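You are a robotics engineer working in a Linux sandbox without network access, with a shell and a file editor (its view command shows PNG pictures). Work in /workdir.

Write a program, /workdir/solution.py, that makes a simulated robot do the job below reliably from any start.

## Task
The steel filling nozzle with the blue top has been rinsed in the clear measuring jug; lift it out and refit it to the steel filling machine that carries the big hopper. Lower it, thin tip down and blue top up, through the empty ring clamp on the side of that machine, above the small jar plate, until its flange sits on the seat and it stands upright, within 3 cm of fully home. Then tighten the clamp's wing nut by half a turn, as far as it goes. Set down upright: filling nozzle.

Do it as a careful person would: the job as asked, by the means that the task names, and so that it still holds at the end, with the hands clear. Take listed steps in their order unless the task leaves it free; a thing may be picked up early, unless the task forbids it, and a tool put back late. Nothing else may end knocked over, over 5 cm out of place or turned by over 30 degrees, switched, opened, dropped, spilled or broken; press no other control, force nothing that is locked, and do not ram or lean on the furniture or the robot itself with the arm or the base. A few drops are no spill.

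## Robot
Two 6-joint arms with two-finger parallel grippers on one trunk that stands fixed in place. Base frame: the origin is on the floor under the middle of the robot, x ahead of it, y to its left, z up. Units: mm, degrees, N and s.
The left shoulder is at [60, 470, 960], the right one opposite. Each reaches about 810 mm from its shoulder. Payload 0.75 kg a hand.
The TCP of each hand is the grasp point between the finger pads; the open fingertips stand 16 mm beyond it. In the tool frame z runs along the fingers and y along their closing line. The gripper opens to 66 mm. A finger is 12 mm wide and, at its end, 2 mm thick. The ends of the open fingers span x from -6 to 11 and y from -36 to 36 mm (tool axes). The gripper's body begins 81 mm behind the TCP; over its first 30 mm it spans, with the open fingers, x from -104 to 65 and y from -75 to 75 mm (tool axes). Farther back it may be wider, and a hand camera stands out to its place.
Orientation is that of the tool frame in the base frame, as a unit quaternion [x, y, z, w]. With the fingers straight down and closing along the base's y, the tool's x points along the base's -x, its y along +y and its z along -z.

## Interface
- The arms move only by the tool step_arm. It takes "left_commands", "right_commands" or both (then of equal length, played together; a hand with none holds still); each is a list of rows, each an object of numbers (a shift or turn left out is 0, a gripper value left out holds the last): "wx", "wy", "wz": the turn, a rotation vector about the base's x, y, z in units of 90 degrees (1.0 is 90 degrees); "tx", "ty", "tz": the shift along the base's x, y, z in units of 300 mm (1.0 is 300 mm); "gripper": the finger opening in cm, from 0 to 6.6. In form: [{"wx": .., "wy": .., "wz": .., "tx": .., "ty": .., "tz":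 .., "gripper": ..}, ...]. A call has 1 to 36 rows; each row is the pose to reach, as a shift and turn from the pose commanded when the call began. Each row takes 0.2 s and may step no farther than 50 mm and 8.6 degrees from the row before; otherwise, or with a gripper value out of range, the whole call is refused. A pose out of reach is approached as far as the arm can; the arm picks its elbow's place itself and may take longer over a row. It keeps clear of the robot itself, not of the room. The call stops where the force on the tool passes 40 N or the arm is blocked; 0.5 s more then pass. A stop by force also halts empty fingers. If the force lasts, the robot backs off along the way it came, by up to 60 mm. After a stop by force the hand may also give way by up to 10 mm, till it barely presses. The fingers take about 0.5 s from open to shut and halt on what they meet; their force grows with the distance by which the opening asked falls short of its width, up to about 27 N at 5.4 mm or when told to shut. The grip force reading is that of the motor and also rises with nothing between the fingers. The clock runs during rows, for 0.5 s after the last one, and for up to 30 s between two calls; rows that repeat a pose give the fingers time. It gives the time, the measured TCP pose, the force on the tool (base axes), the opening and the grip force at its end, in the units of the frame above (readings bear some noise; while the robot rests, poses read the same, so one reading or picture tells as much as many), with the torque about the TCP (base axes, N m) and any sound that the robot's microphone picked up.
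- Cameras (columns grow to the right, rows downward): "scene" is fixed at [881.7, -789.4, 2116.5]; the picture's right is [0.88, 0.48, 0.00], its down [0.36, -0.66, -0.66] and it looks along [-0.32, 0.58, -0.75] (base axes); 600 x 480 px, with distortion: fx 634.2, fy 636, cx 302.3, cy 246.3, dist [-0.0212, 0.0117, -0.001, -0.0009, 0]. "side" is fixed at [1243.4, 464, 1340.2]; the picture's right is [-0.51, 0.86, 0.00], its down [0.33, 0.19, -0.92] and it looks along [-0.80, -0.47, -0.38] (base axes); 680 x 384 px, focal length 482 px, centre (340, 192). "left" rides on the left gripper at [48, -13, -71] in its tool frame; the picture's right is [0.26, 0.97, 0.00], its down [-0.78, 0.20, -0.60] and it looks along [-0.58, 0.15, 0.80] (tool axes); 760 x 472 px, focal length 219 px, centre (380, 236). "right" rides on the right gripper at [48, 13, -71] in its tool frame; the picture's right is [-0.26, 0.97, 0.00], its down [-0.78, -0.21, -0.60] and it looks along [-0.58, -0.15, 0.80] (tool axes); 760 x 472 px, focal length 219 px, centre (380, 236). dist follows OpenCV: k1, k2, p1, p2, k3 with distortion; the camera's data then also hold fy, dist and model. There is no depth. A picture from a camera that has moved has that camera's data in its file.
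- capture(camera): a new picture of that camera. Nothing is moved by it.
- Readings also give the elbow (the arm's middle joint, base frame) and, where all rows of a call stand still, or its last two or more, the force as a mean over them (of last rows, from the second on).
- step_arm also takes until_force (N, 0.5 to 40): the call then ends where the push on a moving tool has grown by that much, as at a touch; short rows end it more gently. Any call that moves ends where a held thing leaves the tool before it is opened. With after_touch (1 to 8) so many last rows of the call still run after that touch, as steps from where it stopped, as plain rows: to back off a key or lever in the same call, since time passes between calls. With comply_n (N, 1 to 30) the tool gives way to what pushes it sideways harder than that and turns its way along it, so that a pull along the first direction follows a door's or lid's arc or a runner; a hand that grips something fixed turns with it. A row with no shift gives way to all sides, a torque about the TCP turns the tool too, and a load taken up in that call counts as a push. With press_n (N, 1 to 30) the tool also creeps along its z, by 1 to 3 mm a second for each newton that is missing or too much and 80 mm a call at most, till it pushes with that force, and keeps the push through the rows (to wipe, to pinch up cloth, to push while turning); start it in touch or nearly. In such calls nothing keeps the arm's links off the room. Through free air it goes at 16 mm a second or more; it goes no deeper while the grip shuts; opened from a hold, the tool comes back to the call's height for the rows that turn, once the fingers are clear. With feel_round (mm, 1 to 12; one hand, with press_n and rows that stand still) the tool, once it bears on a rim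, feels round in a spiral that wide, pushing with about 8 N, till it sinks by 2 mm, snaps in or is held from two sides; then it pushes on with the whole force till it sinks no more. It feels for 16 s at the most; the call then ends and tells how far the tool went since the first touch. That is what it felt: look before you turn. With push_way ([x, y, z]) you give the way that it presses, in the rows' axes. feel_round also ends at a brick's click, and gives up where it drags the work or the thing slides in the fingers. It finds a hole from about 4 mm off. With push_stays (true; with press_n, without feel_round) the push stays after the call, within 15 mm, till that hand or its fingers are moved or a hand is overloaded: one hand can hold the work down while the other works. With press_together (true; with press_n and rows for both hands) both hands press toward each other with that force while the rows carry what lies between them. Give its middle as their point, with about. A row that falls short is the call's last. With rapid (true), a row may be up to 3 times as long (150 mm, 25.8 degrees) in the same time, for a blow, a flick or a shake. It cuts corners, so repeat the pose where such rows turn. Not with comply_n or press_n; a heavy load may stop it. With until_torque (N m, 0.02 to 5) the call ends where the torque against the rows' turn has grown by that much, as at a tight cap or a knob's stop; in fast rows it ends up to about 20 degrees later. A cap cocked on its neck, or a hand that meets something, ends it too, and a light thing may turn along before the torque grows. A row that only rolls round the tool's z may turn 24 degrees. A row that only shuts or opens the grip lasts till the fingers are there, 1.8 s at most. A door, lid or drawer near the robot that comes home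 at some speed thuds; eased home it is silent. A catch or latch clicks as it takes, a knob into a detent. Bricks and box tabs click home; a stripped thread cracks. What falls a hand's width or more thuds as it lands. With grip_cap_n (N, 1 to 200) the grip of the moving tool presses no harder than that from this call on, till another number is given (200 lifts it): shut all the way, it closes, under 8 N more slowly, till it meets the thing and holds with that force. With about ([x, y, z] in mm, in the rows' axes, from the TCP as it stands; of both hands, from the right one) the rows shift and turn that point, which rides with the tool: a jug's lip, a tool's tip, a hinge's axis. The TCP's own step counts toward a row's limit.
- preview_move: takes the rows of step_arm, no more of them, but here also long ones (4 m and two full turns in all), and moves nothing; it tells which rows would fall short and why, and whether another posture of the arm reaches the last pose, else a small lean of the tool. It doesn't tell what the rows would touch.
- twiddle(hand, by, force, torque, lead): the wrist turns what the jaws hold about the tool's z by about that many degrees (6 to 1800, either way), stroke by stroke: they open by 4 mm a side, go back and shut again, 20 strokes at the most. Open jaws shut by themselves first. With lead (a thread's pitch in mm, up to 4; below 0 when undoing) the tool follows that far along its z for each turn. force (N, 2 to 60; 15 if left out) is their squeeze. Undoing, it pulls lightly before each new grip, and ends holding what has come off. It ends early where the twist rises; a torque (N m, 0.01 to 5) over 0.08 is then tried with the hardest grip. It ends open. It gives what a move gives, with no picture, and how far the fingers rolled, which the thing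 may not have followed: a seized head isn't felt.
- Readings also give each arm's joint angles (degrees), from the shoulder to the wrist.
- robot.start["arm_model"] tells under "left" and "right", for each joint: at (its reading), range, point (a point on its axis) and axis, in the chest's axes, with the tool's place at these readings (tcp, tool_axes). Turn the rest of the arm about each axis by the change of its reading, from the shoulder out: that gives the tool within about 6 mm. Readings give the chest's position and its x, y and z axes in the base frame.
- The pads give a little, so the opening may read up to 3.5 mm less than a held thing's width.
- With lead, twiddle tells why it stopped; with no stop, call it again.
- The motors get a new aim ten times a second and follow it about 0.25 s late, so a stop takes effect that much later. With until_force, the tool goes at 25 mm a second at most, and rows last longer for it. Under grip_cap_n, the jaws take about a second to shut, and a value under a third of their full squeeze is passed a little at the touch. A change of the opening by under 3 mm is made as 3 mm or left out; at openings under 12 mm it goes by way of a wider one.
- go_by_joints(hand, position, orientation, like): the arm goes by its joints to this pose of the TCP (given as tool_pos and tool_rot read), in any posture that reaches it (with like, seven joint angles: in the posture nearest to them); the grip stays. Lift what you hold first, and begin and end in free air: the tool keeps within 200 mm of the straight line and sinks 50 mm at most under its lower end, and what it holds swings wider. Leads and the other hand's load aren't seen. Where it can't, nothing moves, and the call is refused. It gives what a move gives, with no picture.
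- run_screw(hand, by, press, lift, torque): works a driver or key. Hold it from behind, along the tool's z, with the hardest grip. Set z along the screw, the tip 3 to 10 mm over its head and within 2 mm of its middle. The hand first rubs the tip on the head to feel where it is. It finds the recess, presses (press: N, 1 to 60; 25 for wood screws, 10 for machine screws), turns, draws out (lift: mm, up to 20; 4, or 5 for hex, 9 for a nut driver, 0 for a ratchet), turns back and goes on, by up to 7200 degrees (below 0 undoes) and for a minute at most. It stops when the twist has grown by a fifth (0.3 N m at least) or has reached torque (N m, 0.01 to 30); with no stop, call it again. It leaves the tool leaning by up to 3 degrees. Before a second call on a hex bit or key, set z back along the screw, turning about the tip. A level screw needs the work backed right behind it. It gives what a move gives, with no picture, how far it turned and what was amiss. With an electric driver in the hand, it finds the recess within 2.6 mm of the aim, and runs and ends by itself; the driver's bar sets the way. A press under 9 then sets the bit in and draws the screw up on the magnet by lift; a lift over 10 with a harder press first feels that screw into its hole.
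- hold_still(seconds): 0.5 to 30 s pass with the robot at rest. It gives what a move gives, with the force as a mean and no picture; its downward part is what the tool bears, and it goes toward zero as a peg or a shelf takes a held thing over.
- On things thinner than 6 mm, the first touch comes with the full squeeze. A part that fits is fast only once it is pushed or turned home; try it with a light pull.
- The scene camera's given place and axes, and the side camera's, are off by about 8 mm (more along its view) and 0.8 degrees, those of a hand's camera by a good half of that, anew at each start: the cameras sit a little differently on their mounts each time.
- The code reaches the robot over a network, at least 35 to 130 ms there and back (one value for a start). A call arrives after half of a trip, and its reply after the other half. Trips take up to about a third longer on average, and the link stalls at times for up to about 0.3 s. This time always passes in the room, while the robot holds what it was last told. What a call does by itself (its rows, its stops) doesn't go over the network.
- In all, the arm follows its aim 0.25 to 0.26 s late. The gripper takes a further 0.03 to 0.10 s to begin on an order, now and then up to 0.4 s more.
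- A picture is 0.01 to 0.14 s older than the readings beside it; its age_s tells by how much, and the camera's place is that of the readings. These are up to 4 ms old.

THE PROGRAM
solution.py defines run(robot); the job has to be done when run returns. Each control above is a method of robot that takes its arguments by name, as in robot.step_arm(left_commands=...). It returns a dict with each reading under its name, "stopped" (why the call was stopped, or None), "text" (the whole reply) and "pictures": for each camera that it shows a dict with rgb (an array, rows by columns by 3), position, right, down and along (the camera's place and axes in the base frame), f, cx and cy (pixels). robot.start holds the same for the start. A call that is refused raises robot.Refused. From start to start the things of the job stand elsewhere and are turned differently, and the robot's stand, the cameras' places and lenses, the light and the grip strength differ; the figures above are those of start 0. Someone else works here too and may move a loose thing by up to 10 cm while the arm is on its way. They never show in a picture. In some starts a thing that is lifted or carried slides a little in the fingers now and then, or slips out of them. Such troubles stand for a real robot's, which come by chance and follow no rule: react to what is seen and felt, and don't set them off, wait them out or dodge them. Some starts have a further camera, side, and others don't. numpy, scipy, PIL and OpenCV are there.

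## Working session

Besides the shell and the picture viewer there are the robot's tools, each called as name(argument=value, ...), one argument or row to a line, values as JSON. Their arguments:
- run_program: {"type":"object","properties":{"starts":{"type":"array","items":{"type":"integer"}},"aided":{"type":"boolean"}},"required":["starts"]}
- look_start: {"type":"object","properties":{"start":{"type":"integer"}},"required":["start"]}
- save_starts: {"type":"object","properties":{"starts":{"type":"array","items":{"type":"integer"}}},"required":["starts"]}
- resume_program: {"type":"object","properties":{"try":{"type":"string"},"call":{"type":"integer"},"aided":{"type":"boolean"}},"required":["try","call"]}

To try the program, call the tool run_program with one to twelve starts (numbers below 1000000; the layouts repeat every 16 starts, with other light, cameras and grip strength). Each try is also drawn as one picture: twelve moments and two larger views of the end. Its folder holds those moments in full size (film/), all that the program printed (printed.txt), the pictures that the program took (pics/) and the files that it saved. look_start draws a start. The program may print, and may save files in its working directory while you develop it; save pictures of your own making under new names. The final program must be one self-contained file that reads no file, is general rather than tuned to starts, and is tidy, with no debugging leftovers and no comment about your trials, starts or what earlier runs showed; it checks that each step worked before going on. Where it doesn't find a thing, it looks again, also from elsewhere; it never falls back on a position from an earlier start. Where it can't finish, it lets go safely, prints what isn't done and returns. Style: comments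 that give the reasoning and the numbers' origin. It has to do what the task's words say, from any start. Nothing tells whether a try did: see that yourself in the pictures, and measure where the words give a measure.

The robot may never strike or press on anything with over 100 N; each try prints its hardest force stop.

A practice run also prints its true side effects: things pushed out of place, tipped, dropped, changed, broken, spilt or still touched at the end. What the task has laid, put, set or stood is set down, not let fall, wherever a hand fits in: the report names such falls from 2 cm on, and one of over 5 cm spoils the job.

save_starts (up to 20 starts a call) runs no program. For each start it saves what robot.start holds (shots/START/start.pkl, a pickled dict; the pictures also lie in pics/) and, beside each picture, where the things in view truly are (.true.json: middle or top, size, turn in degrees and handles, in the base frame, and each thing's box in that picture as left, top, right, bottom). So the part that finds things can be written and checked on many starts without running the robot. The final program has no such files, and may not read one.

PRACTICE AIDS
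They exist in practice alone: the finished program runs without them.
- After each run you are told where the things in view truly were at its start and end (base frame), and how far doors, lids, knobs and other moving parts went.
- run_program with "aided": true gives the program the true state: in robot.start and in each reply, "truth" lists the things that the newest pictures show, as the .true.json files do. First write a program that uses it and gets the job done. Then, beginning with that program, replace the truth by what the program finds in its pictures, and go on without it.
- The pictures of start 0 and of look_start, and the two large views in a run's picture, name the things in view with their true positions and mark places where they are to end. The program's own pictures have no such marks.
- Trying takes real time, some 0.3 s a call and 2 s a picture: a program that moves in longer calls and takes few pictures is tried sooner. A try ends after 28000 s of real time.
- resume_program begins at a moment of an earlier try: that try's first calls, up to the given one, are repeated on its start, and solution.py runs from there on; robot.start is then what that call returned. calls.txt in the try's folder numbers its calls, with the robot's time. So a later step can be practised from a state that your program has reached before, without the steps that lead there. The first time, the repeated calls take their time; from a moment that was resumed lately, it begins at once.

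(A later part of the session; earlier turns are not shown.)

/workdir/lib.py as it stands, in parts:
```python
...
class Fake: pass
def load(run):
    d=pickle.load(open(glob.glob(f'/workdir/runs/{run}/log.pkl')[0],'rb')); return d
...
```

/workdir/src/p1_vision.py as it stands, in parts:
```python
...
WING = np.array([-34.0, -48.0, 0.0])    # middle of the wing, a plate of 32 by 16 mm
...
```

```bash
cd /workdir && cat src/p2_arm.py
```

```text
# ---------------------------------------------------------------- the arm

class Arm:
    """One arm, moved to true poses: it allows for its joints' zero errors and for their friction."""

    JOINTS = [0, 1, 3, 4, 5, 6]     # of the seven in the readings; the third is fixed
    ROW_SHIFT, ROW_TURN, ROWS = 45.0, 8.0, 36       # within step_arm's limits

    def __init__(self, robot, side, room):
        self.robot, self.side, self.room = robot, side, room
        start, model = robot.start, robot.start['arm_model'][side]
        chest, origin = np.array(start['chest axes']).T, np.array(start['chest position'])
        self.model_angles = np.array(model['at'])[self.JOINTS]
        self.limits = np.array(model['range'])[self.JOINTS]
        self.pivots = np.array(model['point'])[self.JOINTS] @ chest.T + origin
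        self.hinges = unit(np.array(model['axis'])[self.JOINTS] @ chest.T)
        self.model_pos = chest @ model['tcp'] + origin
        self.model_axes = Rotation.from_matrix(chest @ np.array(model['tool_axes']).T).as_matrix()
        self.shoulder = self.pivots[1]
        self.reach = np.linalg.norm(np.diff(self.pivots[[1, 2, 4]], axis=0), axis=1).sum()     # of the wrist
        self.hand_length = np.linalg.norm(self.model_pos - self.pivots[4])
        # Six zero errors, which together turn the hand by 2 to 6 degrees, and the camera's turn on its mount.
        self.errors = np.zeros(9)
        self.error_cov = np.diag([2.0] * 6 + [0.5] * 3) ** 2
        self.note(start)
        self.aim = self.read_pos, self.read_axes    # the commanded pose, from which rows count
        self.way = np.ones(6, int)                  # 1 where a joint last turned forward, else 0
        self.bear(False)
        camera = View(start['pictures'][side])
        self.camera_given = (camera.pos - self.read_pos) @ self.read_axes
        self.camera_pos, self.camera_axes = self.camera_given, self.read_axes.T @ camera.axes
        self.camera_checked = 0.0
        self.start_view = self.place(start['pictures'][side])

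    # ---- kinematics

    def forward(self, angles):
        """The tool's position and axes, and each joint's pivot and hinge, at these angles."""
        axes, shift, pivots, hinges = np.eye(3), np.zeros(3), [], []
        for pivot, hinge, spin in zip(self.pivots, self.hinges, turn(self.hinges * (angles - self.model_angles)[:, None])):
            pivots.append(axes @ pivot + shift)
            hinges.append(axes @ hinge)
            axes = axes @ spin
            shift = pivots[-1] - axes @ pivot
        return axes @ self.model_pos + shift, axes @ self.model_axes, np.array(pivots), np.array(hinges)

    def inverse(self, pos, axes, angles):
        """The angles for a pose, sought from the given ones, and by how many mm they miss it."""
        lever = 200.0       # a turn counts as the shift that it makes a hand's length away
        for _ in range(50):
            at, at_axes, pivots, hinges = self.forward(angles)
            miss = np.r_[pos - at, lever * np.radians(turn_between(at_axes, axes))]
            if np.abs(miss).max() < 0.05:
                break
            slope = np.r_[np.cross(hinges, at - pivots).T, lever * hinges.T]
            step = np.degrees(slope.T @ np.linalg.solve(slope @ slope.T + 25 * np.eye(6), miss))
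            angles = np.clip(angles + step * min(1, 25 / np.abs(step).max()), *self.limits.T)
        return angles, np.linalg.norm(miss)

    def postures(self, pos, axes):
        """The sets of angles that reach a pose with the elbow up, those with the wrist bent upward first."""
        waist = self.model_angles[0] + self.hinges[0, 2] * (bearing(pos - self.shoulder)
                                                             - bearing(self.pivots[4] - self.shoulder))
        found = []
        for wrist in grid([-135, -45, 45, 135], [-40, 40], [-100, 100]):
            angles, miss = self.inverse(pos, axes, np.r_[waist, 0, 90, wrist])
            if miss < 1 and not any(np.abs(angles - other).max() < 5 for other in found):
                found.append(angles)
        return sorted(found, key=lambda angles: angles[4])

    def ease(self, pos, axes, bend):
        """How comfortably the arm holds its hand level at a pose: 1 is ample, and below 0 it can't.

        With the camera on top, the hand can't lie in the arm's own plane: its roll joint ends there. So the
        wrist stays bent to one side, to the left with bend 1 and to the right with -1.
        """
        wrist = pos - self.hand_length * axes[:, 2] - self.shoulder
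        bent = bend * ((bearing(axes[:, 2]) - bearing(wrist) + 180) % 360 - 180)
        return min(1, (self.reach - np.linalg.norm(wrist)) / 40, (np.linalg.norm(wrist[:2]) - 130) / 130,
                   (bent - 6) / 14, (100 - bent) / 20)

    def line_to(self, angles, pos, axes, shares):
        """The angles along the straight way from these angles to a pose, or None if it leaves the arm's reach."""
        first_pos, first_axes = self.forward(angles)[:2]
        spin, path = turn_between(first_axes, axes), []
        for share in shares:
            angles, miss = self.inverse(first_pos + share * (pos - first_pos), turn(share * spin) @ first_axes, angles)
            if miss > 2:
                return None
            path.append(angles)
        return path

    # ---- readings

    def note(self, reply):
        def reading(name):
            return np.array(reply[f'{self.side}_{name}'], float)

        self.read_pos, self.read_axes = reading('tool_pos'), Rotation.from_quat(reading('tool_rot')).as_matrix()
        # The pose is read more finely than the angles are.
        self.read_angles = self.inverse(self.read_pos, self.read_axes, reading('joint angles')[self.JOINTS])[0]
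        self.opening, self.grip_force = float(reading('gripper_width')), float(reading('finger_force'))
        self.stopped = reply.get('stopped')

    @property
    def angles(self):
        return self.read_angles + self.errors[:6]

    @property
    def pos(self):
        return self.forward(self.angles)[0]

    @property
    def axes(self):
        return self.forward(self.angles)[1]

    def pin(self, point):
        """A place as the arm saw it; unpin gives it back with all that was learnt of the errors since."""
        return self.read_angles, (point - self.pos) @ self.axes

    def unpin(self, pin):
        pos, axes = self.forward(pin[0] + self.errors[:6])[:2]
        return pos + axes @ pin[1]

    # ---- the hand's camera

    def look(self):
        return self.place(self.robot.capture(camera=self.side)['pictures'][self.side])

    def place(self, picture):
        """The view from where the camera truly is. Its room edges refine the errors, by a Kalman step."""
        view = View(picture)
        # The arm creeps a little after a move; the picture's place is the later reading.
        self.read_pos = view.pos - self.read_axes @ self.camera_given
        self.read_angles = self.inverse(self.read_pos, self.read_axes, self.read_angles)[0]

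        def mount():
            axes = turn(self.errors[6:]) @ self.camera_axes
            view.pos, view.axes = self.camera_pos, axes
            if self.camera_checked < 0.7 and self.opening > 60:
                shift, seen = find_camera_shift(view, self.opening)
                if seen > max(0.4, self.camera_checked):
                    self.camera_pos, self.camera_checked = self.camera_pos + shift, seen
            view.pos, view.axes = self.pos + self.axes @ self.camera_pos, self.axes @ axes

        mount()
        self.error_cov += np.diag([0.05] * 6 + [0.0] * 3) ** 2      # the links' sag changes with the posture
        slope = np.c_[self.forward(self.angles)[3].T, self.axes]
        doubt = slope @ self.error_cov @ slope.T
        error, cov = view_error(view, self.room, np.clip(3 * np.sqrt(doubt.diagonal().max()), 2, 9))
        weight = np.linalg.inv(doubt + cov + np.eye(3) * 0.05 ** 2)
        if error @ weight @ error < 60:     # beyond that, other edges were taken for the room's
            gain = self.error_cov @ slope.T @ weight
            self.errors += gain @ error
            self.error_cov -= gain @ slope @ self.error_cov
        mount()
        return view

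    # ---- moving

    def bear(self, loaded):
        """Takes note of a load that is taken up or put down; what was learnt of the friction no longer holds."""
        self.loaded, self.more_lead = loaded, np.zeros((2, 6))

    def lead(self, angles, way):
        """How far the command must run ahead of each joint to turn it that way.

        Measured: friction and weight add up while the shoulder or the elbow rises, and all but cancel while it
        sinks. The shoulder's share grows with the wrist's reach. The nozzle's weight bends both a little more.
        """
        reach = np.linalg.norm((self.forward(angles)[2][4] - self.shoulder)[:2])
        usual = np.array([[-0.1, -0.0062 * reach, -0.8, -0.2, -0.2, -0.15], [0.1, -0.1, 0.05, 0.2, 0.2, 0.15]])
        return (usual + self.more_lead)[way, range(6)] + self.loaded * np.array([0, -0.6, -0.4, 0, 0, 0])

    def send(self, poses, opening=None, **options):
        """Commands these poses, as the motors read them, row by row."""
        poses = list(poses)
        while poses:
            rows, part, poses = [], poses[:self.ROWS], poses[self.ROWS:]
            for pos, axes in part:
                row = np.r_[(pos - self.aim[0]) / 300, turn_between(self.aim[1], axes) / 90]
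                rows.append(dict(zip(('tx', 'ty', 'tz', 'wx', 'wy', 'wz'), row.tolist())))
                if opening is not None:
                    rows[-1]['gripper'] = opening / 10
            self.note(self.robot.step_arm(**{self.side + '_commands': rows}, **options))
            self.aim = (self.read_pos, self.read_axes) if self.stopped else part[-1]
            if self.stopped:
                break

    def follow(self, path, learn=True):
        """Runs through these true angles, a row for each."""
        poses, before, moved = [self.aim], self.angles, np.zeros(6, bool)
        for i, angles in enumerate(path):
            # A joint changes its way only for a move that counts: 0.04 degrees is half a mm at arm's length.
            change = path[min(i + 2, len(path) - 1)] - before
            self.way = np.where(np.abs(change) > 0.04, change > 0, self.way)
            moved |= np.abs(change) > 0.04
            before = angles
            pos, axes = self.forward(angles - self.errors[:6] + self.lead(angles, self.way))[:2]
            shift, spin = pos - poses[-1][0], turn_between(poses[-1][1], axes)
            pieces = int(max(np.linalg.norm(shift) / self.ROW_SHIFT, np.linalg.norm(spin) / self.ROW_TURN)) + 1
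            poses += [(pos - k / pieces * shift, turn(-k / pieces * spin) @ axes) for k in range(pieces - 1, -1, -1)]
        self.send(poses[1:] + poses[-1:])
        if learn and not self.stopped:
            # The wrist's joints end up some 0.3 degrees off at random, so they learn more slowly.
            more = moved * [0.5, 0.7, 0.7, 0.3, 0.4, 0.3] * np.clip(path[-1] - self.angles, -1, 1)
            self.more_lead[self.way, range(6)] = np.clip(self.more_lead[self.way, range(6)] + more, -1.5, 1.5)

    def go(self, pos, axes=None, speed=120.0, learn=True):
        """Moves straight to a pose, starting and ending gently; speed is the mean, in mm a second."""
        axes = self.axes if axes is None else axes
        way = max(np.linalg.norm(pos - self.pos), 4 * np.linalg.norm(turn_between(self.axes, axes)))
        time = np.linspace(0, 1, int(way / (0.2 * speed)) + 3)[1:]
        path = self.line_to(self.angles, pos, axes, time * time * (3 - 2 * time))
        if path is None:
            raise Unfinished('a pose is out of the arm\'s reach')
        self.follow(path, learn)

    def settle(self, pos, axes, within, point=(0, 0, 0), speed=60.0):
        """Moves to a pose and corrects till a point of the tool frame is within so many mm along x, y and z."""
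        for _ in range(5):
            self.go(pos, axes, speed)
            if self.stopped or np.linalg.norm((self.pos - pos + (self.axes - axes) @ point) / within) < 1:
                break

    def swing_to(self, angles):
        """Moves by the joints, as a change of the wrist's posture needs."""
        angles = angles - self.errors[:6]
        pos, axes = self.forward(angles)[:2]
        self.way = (angles > self.read_angles).astype(int)
        self.note(self.robot.go_by_joints(hand=self.side, position=pos.tolist(), like=np.insert(angles, 2, 0).tolist(),
                                          orientation=Rotation.from_matrix(axes).as_quat().tolist()))
        self.aim = (self.read_pos, self.read_axes) if self.stopped else (pos, axes)

    def travel(self, pos, axes):
        """Takes the empty hand to a level pose high in free air; straight, if the wrist is in its posture."""
        postures = self.postures(pos, axes)
        if not postures:
            raise Unfinished('a pose is out of the arm\'s reach')
        path = self.line_to(self.angles, pos, axes, line(0, 1, 20))
        if self.angles[4] < 0 and path and np.abs(path[-1] - postures[0]).max() < 5:
            self.go(pos, axes)
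        else:
            self.swing_to(postures[0])

    def fingers(self, opening):
        self.send([self.aim] * 4, opening)
```

```bash
cd /workdir && cat src/p3_job.py; cat src/dev.py; cat build.sh; cat lib.py
```

```text
# ---------------------------------------------------------------- the job

GRIP_DEPTH = 42.0       # below the cap's top: the hand clears the jug's rim, and its camera still sees the cap
SEEN = 0.45             # of an outline; the right thing shows 0.55 to 0.85 of it, and look-alikes up to 0.35
OVERHEAD = 190.0        # a level hand this far over the ring clears the standing nozzle with all its parts
# The places that the TCP passes, as (back along the fingers, up), from the cap's top and from the ring.
WAY_AT_JUG = [(80, 130), (60, -GRIP_DEPTH), (0, -GRIP_DEPTH), (0, 10), (55, 165)]
WAY_AT_RING = [(90, OVERHEAD), (0, 225), (0, 90), (90, 90)]


class Job:
    def __init__(self, robot):
        self.robot = robot
        self.room = find_room(View(robot.start['pictures']['scene']))
        self.arms = [Arm(robot, side, self.room) for side in ('left', 'right')]
        self.arm, self.bend = None, 1       # the arm that works, and the way its wrist is bent
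        self.ring = self.ring_pin = None
        self.nozzle = None                  # as last seen
        self.held = None                    # the nozzle in the tool frame, while it is in the fingers
        self.foot = None                    # where its tip stood before it was lifted

    # ---- looking round

    def fixed_view(self, camera):
        view = View(self.robot.capture(camera=camera)['pictures'][camera])
        view.axes = turn(view_error(view, self.room, 2)[0]) @ view.axes
        return view

    def wide_views(self):
        """Views of the bench, as many as are asked for: the fixed cameras', then the hands' from high up."""
        cameras = [name for name in ('scene', 'side') if name in self.robot.start['pictures']]
        for camera in cameras:
            yield self.fixed_view(camera)
        for arm in self.arms:
            self.stand_aside(arm)
        for camera in cameras:
            yield self.fixed_view(camera)
        for arm in self.arms:
            inward = -np.sign(arm.shoulder[1])
            for heading in (45, 10, -30):
                place = arm.shoulder + turn(UP * inward * (heading + 10)) @ [420, 0, 330]
                arm.travel(place, hand_pose(inward * (heading - 10), 10))
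                yield arm.look()
            self.stand_aside(arm)

    def stand_aside(self, arm):
        """Takes a hand up and in front of its own shoulder, away from the work."""
        place, down = arm.shoulder + [240, 0, 200], hand_pose(0, 90, 180)
        if np.linalg.norm(arm.pos - place) > 30:
            arm.swing_to(arm.postures(place, down)[-1])

    def nozzle_in(self, view):
        """The nozzle standing on the bench within the arms' reach, from a wide view."""
        height = self.ring[2] + CAP_IN_JUG

        def likely(tops):
            return (np.abs(tops[..., 2] - height) < 80) & (tops[..., 0] > 100) & (tops[..., 0] < self.ring[0] + 150)

        for nozzle in find_nozzles(view, likely)[:1]:
            if nozzle.seen > SEEN:      # from afar its height tells the distance better than its size does
                ray = nozzle.top - view.pos
                return Nozzle(view.pos + ray * (height - view.pos[2]) / ray[2], UP, nozzle.seen)

    def survey(self):
        """Finds the machine and the nozzle, chooses the arm, and makes sure of the ring from close by."""
        views = []
        for view in self.wide_views():
            views.append(view)
            self.ring, sure = find_machine(view, self.room)
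            if sure < SEEN:
                continue
            self.nozzle = next(filter(None, map(self.nozzle_in, views)), None)
            if self.nozzle and self.choose_arm() and self.inspect_ring():
                return
        raise Unfinished('the ring clamp and the nozzle were not both found within one arm\'s reach')

    def heading_for(self, arm, bend, point, way):
        """How good the best heading of the level hand is for a way, and that heading.

        The hand comes as squarely from the front as the arm's comfort allows: the hopper is beside the ring.
        """
        def merit(heading):
            axes = hand_pose(heading)
            ease = min(arm.ease(point - back * axes[:, 2] + up * UP, axes, bend) for back, up in way)
            return ease - abs(heading - bearing(self.room[:, 0])) / 200

        return max((merit(heading), heading) for heading in span(90, 2.0))

    def choose_arm(self):
        def merit(choice):
            return min(self.heading_for(*choice, self.nozzle.top, WAY_AT_JUG)[0],
                       self.heading_for(*choice, self.ring, WAY_AT_RING)[0])

        self.arm, self.bend = max(((arm, bend) for arm in self.arms for bend in (1, -1)), key=merit)
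        if merit((self.arm, self.bend)) < -0.5:
            return False
        idle = self.arms[self.arm is self.arms[0]]
        if min(np.linalg.norm((idle.pos - place)[:2]) for place in (self.nozzle.top, self.ring)) < 350:
            self.stand_aside(idle)
        return True

    def ring_axes(self):
        return hand_pose(self.heading_for(self.arm, self.bend, self.ring, WAY_AT_RING)[1])

    def inspect_ring(self):
        arm, axes = self.arm, self.ring_axes()
        for back, aside in ((90, 0), (130, -30), (60, 20)):
            arm.travel(self.ring + OVERHEAD * UP - back * axes[:, 2] - aside * axes[:, 1], axes)
            ring, seen = find_ring(arm.look(), self.room, self.ring, 45, 30)
            if seen > 0.55:
                self.ring, self.ring_pin = ring, arm.pin(ring)
                return True
        return False

    # ---- taking the nozzle

    def see_nozzle(self, reach, lean, view=None):
        """Looks for the nozzle near where it was, with the hand's camera. True if it is there."""
        view = view or self.arm.look()
        for reach, lean in ((min(reach, 60), 5), (reach, lean)):
            for nozzle in find_nozzles(view, near(self.nozzle.top, reach), self.nozzle.axis, lean)[:1]:
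                if nozzle.seen > SEEN + 0.15 * (lean < 10):
                    self.nozzle = nozzle
                    return True
        return False

    def grip_pose(self):
        heading = self.heading_for(self.arm, self.bend, self.nozzle.top, WAY_AT_JUG)[1]
        return self.nozzle.below_top(GRIP_DEPTH), swing(UP, self.nozzle.axis) @ hand_pose(heading)

    def approach(self):
        """Brings the open fingers round the nozzle. It is seen anew at each step, as the jug may be moved."""
        arm = self.arm
        for _ in range(5):
            grip, axes = self.grip_pose()
            arm.travel(self.nozzle.top + 130 * UP - 80 * axes[:, 2], axes)
            if not self.see_nozzle(220, 35):
                continue
            grip, axes = self.grip_pose()
            for back, within in ((60, 3), (0, [1.5, 1.5, 3])):
                before = self.nozzle.top
                arm.settle(self.nozzle.below_top(GRIP_DEPTH) - back * axes[:, 2], axes, within)
                if arm.stopped or not self.see_nozzle(160, 35) or np.linalg.norm(self.nozzle.top - before) > 6 + back / 4:
                    break
            else:
                return
            arm.go(arm.pos - (60 - back) * axes[:, 2])
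            arm.go(arm.pos + (self.ring[2] + OVERHEAD - arm.pos[2]) * UP)
        raise Unfinished('the fingers could not be brought round the nozzle')

    def holding(self):
        return 18 < self.arm.opening < 32 and self.arm.grip_force > 5       # its body is 28 mm thick

    def see_held(self):
        """Measures how the nozzle lies in the fingers. Gives the view, or None if it isn't held."""
        arm = self.arm
        view = arm.look()
        self.nozzle = self.held.moved(arm.pos, arm.axes)
        if not self.see_nozzle(120, 35, view) or not self.holding():
            return None
        self.held = self.nozzle.moved(-arm.axes.T @ arm.pos, arm.axes.T)
        return view

    def pick(self):
        """Lifts the nozzle clear of the jug, slowly and by stages: the wet steel may slide."""
        arm = self.arm
        self.approach()
        for _ in range(10):
            self.foot = self.nozzle.tip
            arm.fingers(0)
            if not self.holding():
                raise Unfinished('the nozzle was missed')
            self.held = self.nozzle.moved(-arm.axes.T @ arm.pos, arm.axes.T)
            arm.bear(True)
            start, axes = arm.pos, arm.axes
            for height in (15, 30, 50, 80, 120, 160, 205):
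                arm.go(start + height * UP - 0.35 * max(0, height - 50) * axes[:, 2], axes, 25 if height < 60 else 50)
                if not self.see_held() or self.held.top[0] < GRIP_DEPTH - 10:
                    break
            else:
                return
            if self.holding():
                arm.go(arm.pos + (self.foot[2] - self.nozzle.tip[2] - 2) * UP, axes, 25, False)
            arm.fingers(34)
            arm.bear(False)
            self.held = None
            if not self.see_nozzle(160, 35) or self.nozzle.lean > 8:
                raise Unfinished('the nozzle has fallen over')
            arm.settle(self.nozzle.below_top(GRIP_DEPTH), axes, [2, 2, 3])
            self.see_nozzle(60, 35)
        raise Unfinished('the nozzle keeps slipping')

    # ---- seating it

    def tip_at(self, place, axes):
        """The hand's pose that has the held nozzle upright, with its tip at a place."""
        axes = swing(axes @ self.held.axis, UP) @ axes
        return place - axes @ self.held.tip, axes

    def tip_height(self):
        return (self.arm.pos + self.arm.axes @ self.held.tip - self.ring)[2]

    def insert(self):
        arm = self.arm
        self.ring = arm.unpin(self.ring_pin)
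        axes = self.ring_axes()
        arm.go(*self.tip_at(self.ring + 36 * UP - 60 * axes[:, 2], axes), 90)
        if not self.see_held():
            raise Unfinished('the nozzle was lost on the way')
        for _ in range(4):
            for height, within in ((34, [3, 3, 10]), (12, [1.5, 1.5, 8])):
                arm.settle(*self.tip_at(self.ring + height * UP, axes), within, self.held.tip, 40)
                view = self.see_held()
                if not view:
                    raise Unfinished('the nozzle was lost over the ring')
                ring, seen = find_ring(view, self.room, self.ring, 12, 6)
                if seen > SEEN:
                    self.ring = ring
            arm.go(*self.tip_at(self.ring - 28 * UP, axes), 25, False)
            if self.see_held() and self.tip_height() < SEAT - 10:
                break
        else:
            raise Unfinished('the tip does not enter the seat')
        for height in (-60, -88, -104, -110):
            arm.go(*self.tip_at(self.ring + height * UP, axes), 30 if height > -90 else 15, height > -90)
            self.see_held()
            if self.nozzle.top[2] - self.ring[2] < CAP_ON_RING + 2:
                break
        arm.fingers(40)
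        arm.bear(False)
        self.held = None
        arm.fingers(66)
        arm.go(arm.pos - 90 * axes[:, 2], axes)
        self.check_seated()

    def check_seated(self):
        if not self.see_nozzle(60, 35):
            raise Unfinished('the nozzle is not seen in the ring')
        place = self.nozzle.top - self.ring
        if np.linalg.norm(place[:2]) > 15 or place[2] > CAP_AT_HOME + 25 or self.nozzle.lean > 5:
            raise Unfinished('the nozzle does not stand home in the ring')

    # ---- the wing nut

    def tighten(self):
        arm, pitch = self.arm, 10
        wing = self.ring + self.room @ WING

        def pose(back, roll):
            axes = self.room @ hand_pose(0, pitch, roll)
            return wing - back * axes[:, 2], axes

        pos = pose(90, 0)[0] + 70 * UP
        roll, angles = min(((roll, angles) for roll in (-90, 90) for angles in arm.postures(pos, pose(0, roll)[1])[:1]),
                           key=lambda choice: abs(choice[1][5] - 100))
        arm.swing_to(angles)
        arm.fingers(36)
        arm.go(*pose(60, roll))
        arm.settle(*pose(32, roll), 3)
        arm.settle(*pose(11, roll), 2)
        arm.fingers(0)
        if not 3 < arm.opening < 11:
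            raise Unfinished('the wing was missed')
        for by in (60, 120, 170):
            arm.go(*pose(9, roll + by), 150, False)
        free = arm.opening
        for by in (190, 198, 206):
            arm.go(*pose(9, roll + by), 100, False)
            if arm.opening > free + 1.5:
                break
        else:
            raise Unfinished('the nut\'s stop was not felt')
        arm.fingers(40)
        arm.go(*pose(60, roll + 180))
        arm.go(pos, arm.axes)
        self.check_seated()


def run(robot):
    job = Job(robot)
    try:
        job.survey()
        job.pick()
        job.insert()
        job.tighten()
        print('Done.')
    except (Unfinished, robot.Refused) as why:
        print('Not finished:', why)


# ================= dev hook =================
import pickle as _pk, time as _time, traceback as _tb
np.set_printoptions(precision=1, suppress=True, linewidth=200)
_LOG = []; _FITS = []; _ARMS = []
class _Spy:
    def __init__(s, robot): s._r = robot; s.start = robot.start; s.Refused = robot.Refused; s.n = 0
    def __getattr__(s, name):
        f = getattr(s._r, name)
        def call(**kw):
            r = f(**kw); s.n += 1
            _LOG.append((name, kw, r))
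            for t in r.get('truth') or []:
                if name == 'capture' and t['name'] in ('wide filling nozzle',): print('      truth', t.get('centre'), 'tilt', t.get('tilt'), t.get('foot_top_z'), [(u['name'][:6], u.get('now', u.get('centre'))) for u in r['truth'] if u['name'] in ('clamp wing nut', 'nozzle clamp', 'lotion jug')])
            return r
        return call
_init = Arm.__init__
def _init2(s, *a): _init(s, *a); _ARMS.append(s); print('  arm', s.side, 'cam', s.camera_pos - s.camera_given, '%.2f' % s.camera_checked, 'err', s.errors)
Arm.__init__ = _init2
def _state(s):
    r = _LOG[-1][2]
    return 'F%s w%.1f/%.0f%s' % (np.round(r[s.side + '_wrist_force']).astype(int), s.opening, s.grip_force, ' STOP ' + str(s.stopped) if s.stopped else '') + (' ' + r['text'].split('\n')[-1] if 'sound' in r['text'] or 'heard' in r['text'] else '')
_follow = Arm.follow
def _follow2(s, path, *a, **k):
    _follow(s, path, *a, **k); p, R = s.forward(path[-1])[:2]
    print('  #%d t%.0f go' % (len(_LOG), _LOG[-1][2]['clock']), p, 'err', s.pos - p, turn_between(R, s.axes), 'dq', s.angles - path[-1], ''.join('-+'[w] for w in s.way), _state(s))
Arm.follow = _follow2
_swing = Arm.swing_to
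def _swing2(s, q): _swing(s, q); print('  #%d swing' % len(_LOG), s.side, q, s.pos, _state(s))
Arm.swing_to = _swing2
_fing = Arm.fingers
def _fing2(s, *a, **k): _fing(s, *a, **k); print('  #%d fingers' % len(_LOG), a, s.pos, _state(s))
Arm.fingers = _fing2
_look = Arm.look
_VIEWS = []
def _look2(s):
    e = s.errors.copy(); v = _look(s); v.call = len(_LOG); v.tool = (s.pos, s.axes); v.angles = s.angles
    _VIEWS.append(v); print('  #%d look' % len(_LOG), 'derr', s.errors - e); return v
Arm.look = _look2
_search = Edges.search
def _search2(s, shape, *a, **k):
    pose, seen = _search(s, shape, *a, **k)
    if hasattr(s.view, 'call') and seen > 0.25:
        px, nrm, sg = trace(s.view, shape(pose)); d, w = s.nearest(px, nrm, sg, 2)
        s.view.__dict__.setdefault('marks', []).append((px, (np.abs(d) < .7) & (w > .4), seen))
    return pose, seen
Edges.search = _search2
_fn = find_nozzles
def find_nozzles(*a, **k):
    N = _fn(*a, **k); print('     nozzles', [(str(n.top), str(np.degrees(n.axis[:2])), round(n.seen, 2)) for n in N[:3]]); return N
_fr = find_ring
def find_ring(view, room, guess, *a, **k):
    r = _fr(view, room, guess, *a, **k); print('     ring', r[0], 'vs guess', r[0] - guess, '%.2f' % r[1]); return r
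_run = run
def run(robot):
    spy = _Spy(robot); t = _time.time()
    try: _run(spy)
    except Exception: _tb.print_exc(file=__import__('sys').stdout)
    print('calls', len(_LOG), 'real %.0f s' % (_time.time() - t))
    for v in _VIEWS:
        k = 2; im = cv2.resize(v.rgb[..., ::-1].astype(np.uint8), None, fx=k, fy=k, interpolation=cv2.INTER_CUBIC)
        for px, ok, seen in getattr(v, 'marks', []):
            for p, o in zip(px, ok):
                if np.abs(p).max() < 2000: cv2.circle(im, tuple(np.round(((p + .5) * k - .5) * 16).astype(int).tolist()), 16, (0, 255, 0) if o else (0, 0, 255), -1, cv2.LINE_AA, 4)
        cv2.imwrite('fit_%03d.jpg' % v.call, im)
    for name, kw, r in _LOG:
        for p in r.get('pictures', {}).values(): p['rgb'] = np.asarray(p['rgb'], np.uint8)
    _pk.dump(dict(start=robot.start, log=_LOG, views=[dict(call=v.call, pos=v.pos, axes=v.axes, tool=v.tool, angles=v.angles) for v in _VIEWS]), open('log.pkl', 'wb'))
#!/bin/sh
cd /workdir; cat src/p1_vision.py src/p2_arm.py src/${1:-p3_job}.py src/dev.py > solution.py; python3 -c "import solution"
"""offline replay helpers (dev only)"""
import pickle, glob, sys, time, numpy as np, cv2
exec(''.join(open(f'/workdir/src/{n}.py').read() for n in ('p1_vision','p2_arm','p3_job')))
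np.set_printoptions(precision=1, suppress=True, linewidth=200)
class Fake: pass
def load(run):
    d=pickle.load(open(glob.glob(f'/workdir/runs/{run}/log.pkl')[0],'rb')); return d
def replay(run, side=None):
    """yields (call, arm, picture, truth) for each hand capture, with the arm's readings noted; caller does arm.place"""
    d=load(run); r=Fake(); r.start=d['start']
    side=side or [kw['camera'] for n,kw,_ in d['log'] if n=='capture' and kw['camera'] in('left','right')][-1]
    a=Arm(r,side,np.eye(3))
    for i,(n,kw,rep) in enumerate(d['log']):
        if n=='capture':
            if kw['camera']==side: yield i+1,a,rep['pictures'][side],{u['name']:u for u in rep.get('truth') or []}
        elif side+'_tool_pos' in rep: a.note(rep)
def views(run):
    """(call, view as placed in the run, tool pose, truth)"""
    d=load(run)
    for v in d['views']:
        n,kw,rep=d['log'][v['call']-1]; w=View(rep['pictures'][kw['camera']]); w.pos,w.axes=v['pos'],v['axes']
        yield v['call'],w,v['tool'],{u['name']:u for u in rep.get('truth') or []}
def draw(view, outlines, k=2, box=None):
    im=cv2.resize(view.rgb[...,::-1].astype(np.uint8),None,fx=k,fy=k,interpolation=cv2.INTER_CUBIC)
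    for o,col in zip(outlines,[(0,255,0),(0,0,255),(255,0,255),(0,255,255)]):
        for p in trace(view,o)[0]:
            if np.abs(p).max()<2000: cv2.circle(im,tuple(np.round(((p+.5)*k-.5)*16).astype(int).tolist()),14,col,-1,cv2.LINE_AA,4)
    return im if box is None else im[box[1]*k:box[3]*k,box[0]*k:box[2]*k]
```

```bash
cd /workdir; ls runs; ls runs/014_start2 | head -50; cat summ.py; cat t22.py; cat t23.py
```

```text
002_start0
003_start0
004_start0
005_start0
006_start0
007_start0
008_start0
009_start0
010_start0
011_start0
012_start0
013_start0
014_start1
014_start11
014_start14
014_start2
014_start3
014_start4
calls.txt
film
film.png
fit_003.jpg
fit_005.jpg
fit_007.jpg
fit_009.jpg
fit_012.jpg
fit_014.jpg
fit_016.jpg
fit_019.jpg
log.pkl
pics
printed.txt
solution.py
import json,pickle,glob,sys
import numpy as np
for s in range(16):
    t=json.load(open(f'shots/{s}/pics/000_scene.true.json'))
    st=pickle.load(open(f'shots/{s}/start.pkl','rb'))
    print('start',s, 'cams',list(st['pictures']), 'scene',st['pictures']['scene']['position'], st['pictures'].get('side',{}).get('position'))
    print('   ',st['left_tool_pos'],st['right_tool_pos'],st['chest position'] if 'chest position' in st else '')
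    for th in t['things']:
        print('   ',{k:v for k,v in th.items() if k not in('box','moves','shut_open')})
print(st.keys())
for k,v in st.items():
    if k!='pictures': print(k,v)
print({k:(v if k!='rgb' else v.shape) for k,v in st['pictures']['scene'].items()})
import pickle, json, glob, sys, time, numpy as np
src=''.join(open(f'src/{n}.py').read() for n in ('p1_vision','p2_arm','p3_job'))
exec(src)
np.set_printoptions(precision=0, suppress=True, linewidth=200)
class R:
    pass
for s in range(16):
    r=R(); r.start=pickle.load(open(f'shots/{s}/start.pkl','rb'))
    t=json.load(open(glob.glob(f'shots/{s}/pics/*scene*.true.json')[0])); t=t if isinstance(t,list) else t.get('things',t)
    t={u['name']:u for u in t}
    t0=time.time(); j=Job(r)
    j.ring=np.array(t['nozzle holder']['top'])+[0,0,105]; top=np.r_[t['wide filling nozzle']['centre'][:2],1084]
    j.nozzle=Nozzle(top,UP,1); j.stand_aside=lambda a: print('   park',a.side, a.postures(a.shoulder+[240,0,200],hand_pose(0,90,180)))
    j.choose_arm(); a=j.arm
    print(s,bearing(j.room[:,0]),a.side,j.bend,'ring',j.ring,'%.2f %d'%j.heading_for(a,j.bend,j.ring,WAY_AT_RING),'jug',top,'%.2f %d'%j.heading_for(a,j.bend,top,WAY_AT_JUG),'%.1fs'%(time.time()-t0))
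    Rr=j.ring_axes()
    q1=a.postures(j.ring+OVERHEAD*UP-90*Rr[:,2],Rr)[0]
    H=np.array([[0,0,16],[-104,0,-81],[-104,0,-125],[0,75,-81],[0,-75,-81],[65,0,-81]])
    print('    lowest on swing',min((a.forward(q)[0]+H@a.forward(q)[1].T)[:,2].min() for q in line(a.angles,q1,30)).round())
    for d in [(0,0)]+[(100*np.cos(k*np.pi/4),100*np.sin(k*np.pi/4)) for k in range(8)]:
        tp=top+[*d,0]; m,h=j.heading_for(a,j.bend,tp,WAY_AT_JUG); Rn=hand_pose(h)
        way=[(j.ring+up*UP-b*Rr[:,2],Rr) for b,up in WAY_AT_RING[:1]]+[(tp+up*UP-b*Rn[:,2],Rn) for b,up in WAY_AT_JUG]+[(j.ring+up*UP-b*Rr[:,2],Rr) for b,up in [(60,225)]+WAY_AT_RING[1:]]
        q=a.postures(*way[0])[0]; P=[q]; bad=None
        for i,w in enumerate(way[1:]):
            p=a.line_to(P[-1],*w,line(0,1,12))
            if p is None: bad=i+1; break
            P+=p
        P=np.array(P); marg=np.minimum(P-a.limits[:,0],a.limits[:,1]-P).min(0)
        if bad or d==(0,0) or marg.min()<6: print('      ',np.array(d),'%.2f %d'%(m,h),'FAIL at %s'%bad if bad else '', 'margins',marg,'min|q5| %.0f'%np.abs(P[:,4]).min())
from lib import *
import lib
ve=lib.view_error
def spy(view,room,doubt):
    e,c=ve(view,room,doubt); e9,c9=ve(view,room,9); print('     doubt %.1f'%doubt,'err',np.round(e,2).tolist(),'sd',np.round(np.sqrt(c.diagonal()),2).tolist(),'wide',np.round(e9,2).tolist()); return e,c
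lib.view_error=spy
for c,a,pic,t in replay(sys.argv[1]):
    e=a.errors.copy(); a.place(pic); print(c,a.read_angles,'errors',a.errors)
```

```bash
cd /workdir && cat > t25.py <<'E'
from lib import *
import json
for s in range(16):
    r=Fake(); r.start=pickle.load(open(f'shots/{s}/start.pkl','rb'))
    t=json.load(open(glob.glob(f'shots/{s}/pics/*scene*.true.json')[0])); t=t if isinstance(t,list) else t.get('things',t)
    t={u['name']:u for u in t}
    ring=np.array(t['nozzle holder']['top'])+[0,0,105]; top=np.r_[t['wide filling nozzle']['centre'][:2],1084]
    wing=ring+WING
    print(s,'ring',ring,'jug-wing',(top-wing)[:2],[(k[:14],np.round(np.array(u.get('centre',u.get('top',[0,0,0])))-wing).astype(int).tolist(),np.round(u.get('size',[0])).astype(int).tolist()) for k,u in t.items() if k not in('nozzle holder','wide filling nozzle','lotion jug') and 'centre' in u and abs(u['centre'][0]-wing[0]+150)<300 and abs(u['centre'][1]-wing[1])<260 and u['centre'][0]<wing[0]-20])
print(t.keys())
print(r.start['arm_model']['left']['range'])
E
python3 t25.py
```

```text
0 ring [ 750.  320. 1023.] jug-wing [-241. -219.] []
1 ring [ 700.  170. 1023.] jug-wing [-197. -152.] [('fill button', [-41, 208, -72], [0])]
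2 ring [ 700.  370. 1023.] jug-wing [-284. -152.] [('fill button', [-41, 208, -72], [0])]
3 ring [ 650.  120. 1023.] jug-wing [-302. -152.] [('fill button', [-41, 208, -72], [0])]
4 ring [ 650.  -80. 1023.] jug-wing [-241.  -70.] [('fill button', [-41, 208, -72], [0]), ('seals drawer', [-214, -142, -285], [0])]
5 ring [ 650.  220. 1023.] jug-wing [-241. -256.] [('fill button', [-41, 208, -72], [0])]
6 ring [ 650.  220. 1023.] jug-wing [-318. -152.] [('fill button', [-41, 208, -72], [0])]
7 ring [ 750.  320. 1023.] jug-wing [-241. -319.] []
8 ring [ 750.  320. 1023.] jug-wing [-241. -289.] []
9 ring [ 750.  320. 1023.] jug-wing [-241. -253.] []
10 ring [ 650.  120. 1023.] jug-wing [-241. -111.] [('fill button', [-41, 208, -72], [0])]
11 ring [ 650.  220. 1023.] jug-wing [-241.  -54.] [('fill button', [-41, 208, -72], [0])]
12 ring [ 650.  220. 1023.] jug-wing [-202. -152.] [('fill button', [-41, 208, -72], [0])]
13 ring [ 650.  120. 1023.] jug-wing [-241.  -68.] [('fill button', [-41, 208, -72], [0]), ('seals drawer', [-214, -142, -285], [0])]
14 ring [ 650. -480. 1023.] jug-wing [-241.  -94.] [('fill button', [-41, 208, -72], [0])]
15 ring [ 650. -480. 1023.] jug-wing [-241.  -94.] [('fill button', [-41, 208, -72], [0])]
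dict_keys(['wide filling nozzle', 'nozzle holder', 'clamp wing nut', 'fill button', 'dose dial', 'nozzle clamp', 'lotion jug', 'filler power switch', 'rear clamp half'])
[[-175.0, 175.0], [-104.0, 70.0], [0.0, 0.0], [2.0, 178.0], [-175.0, 175.0], [-105.0, 126.0], [-175.0, 175.0]]
```

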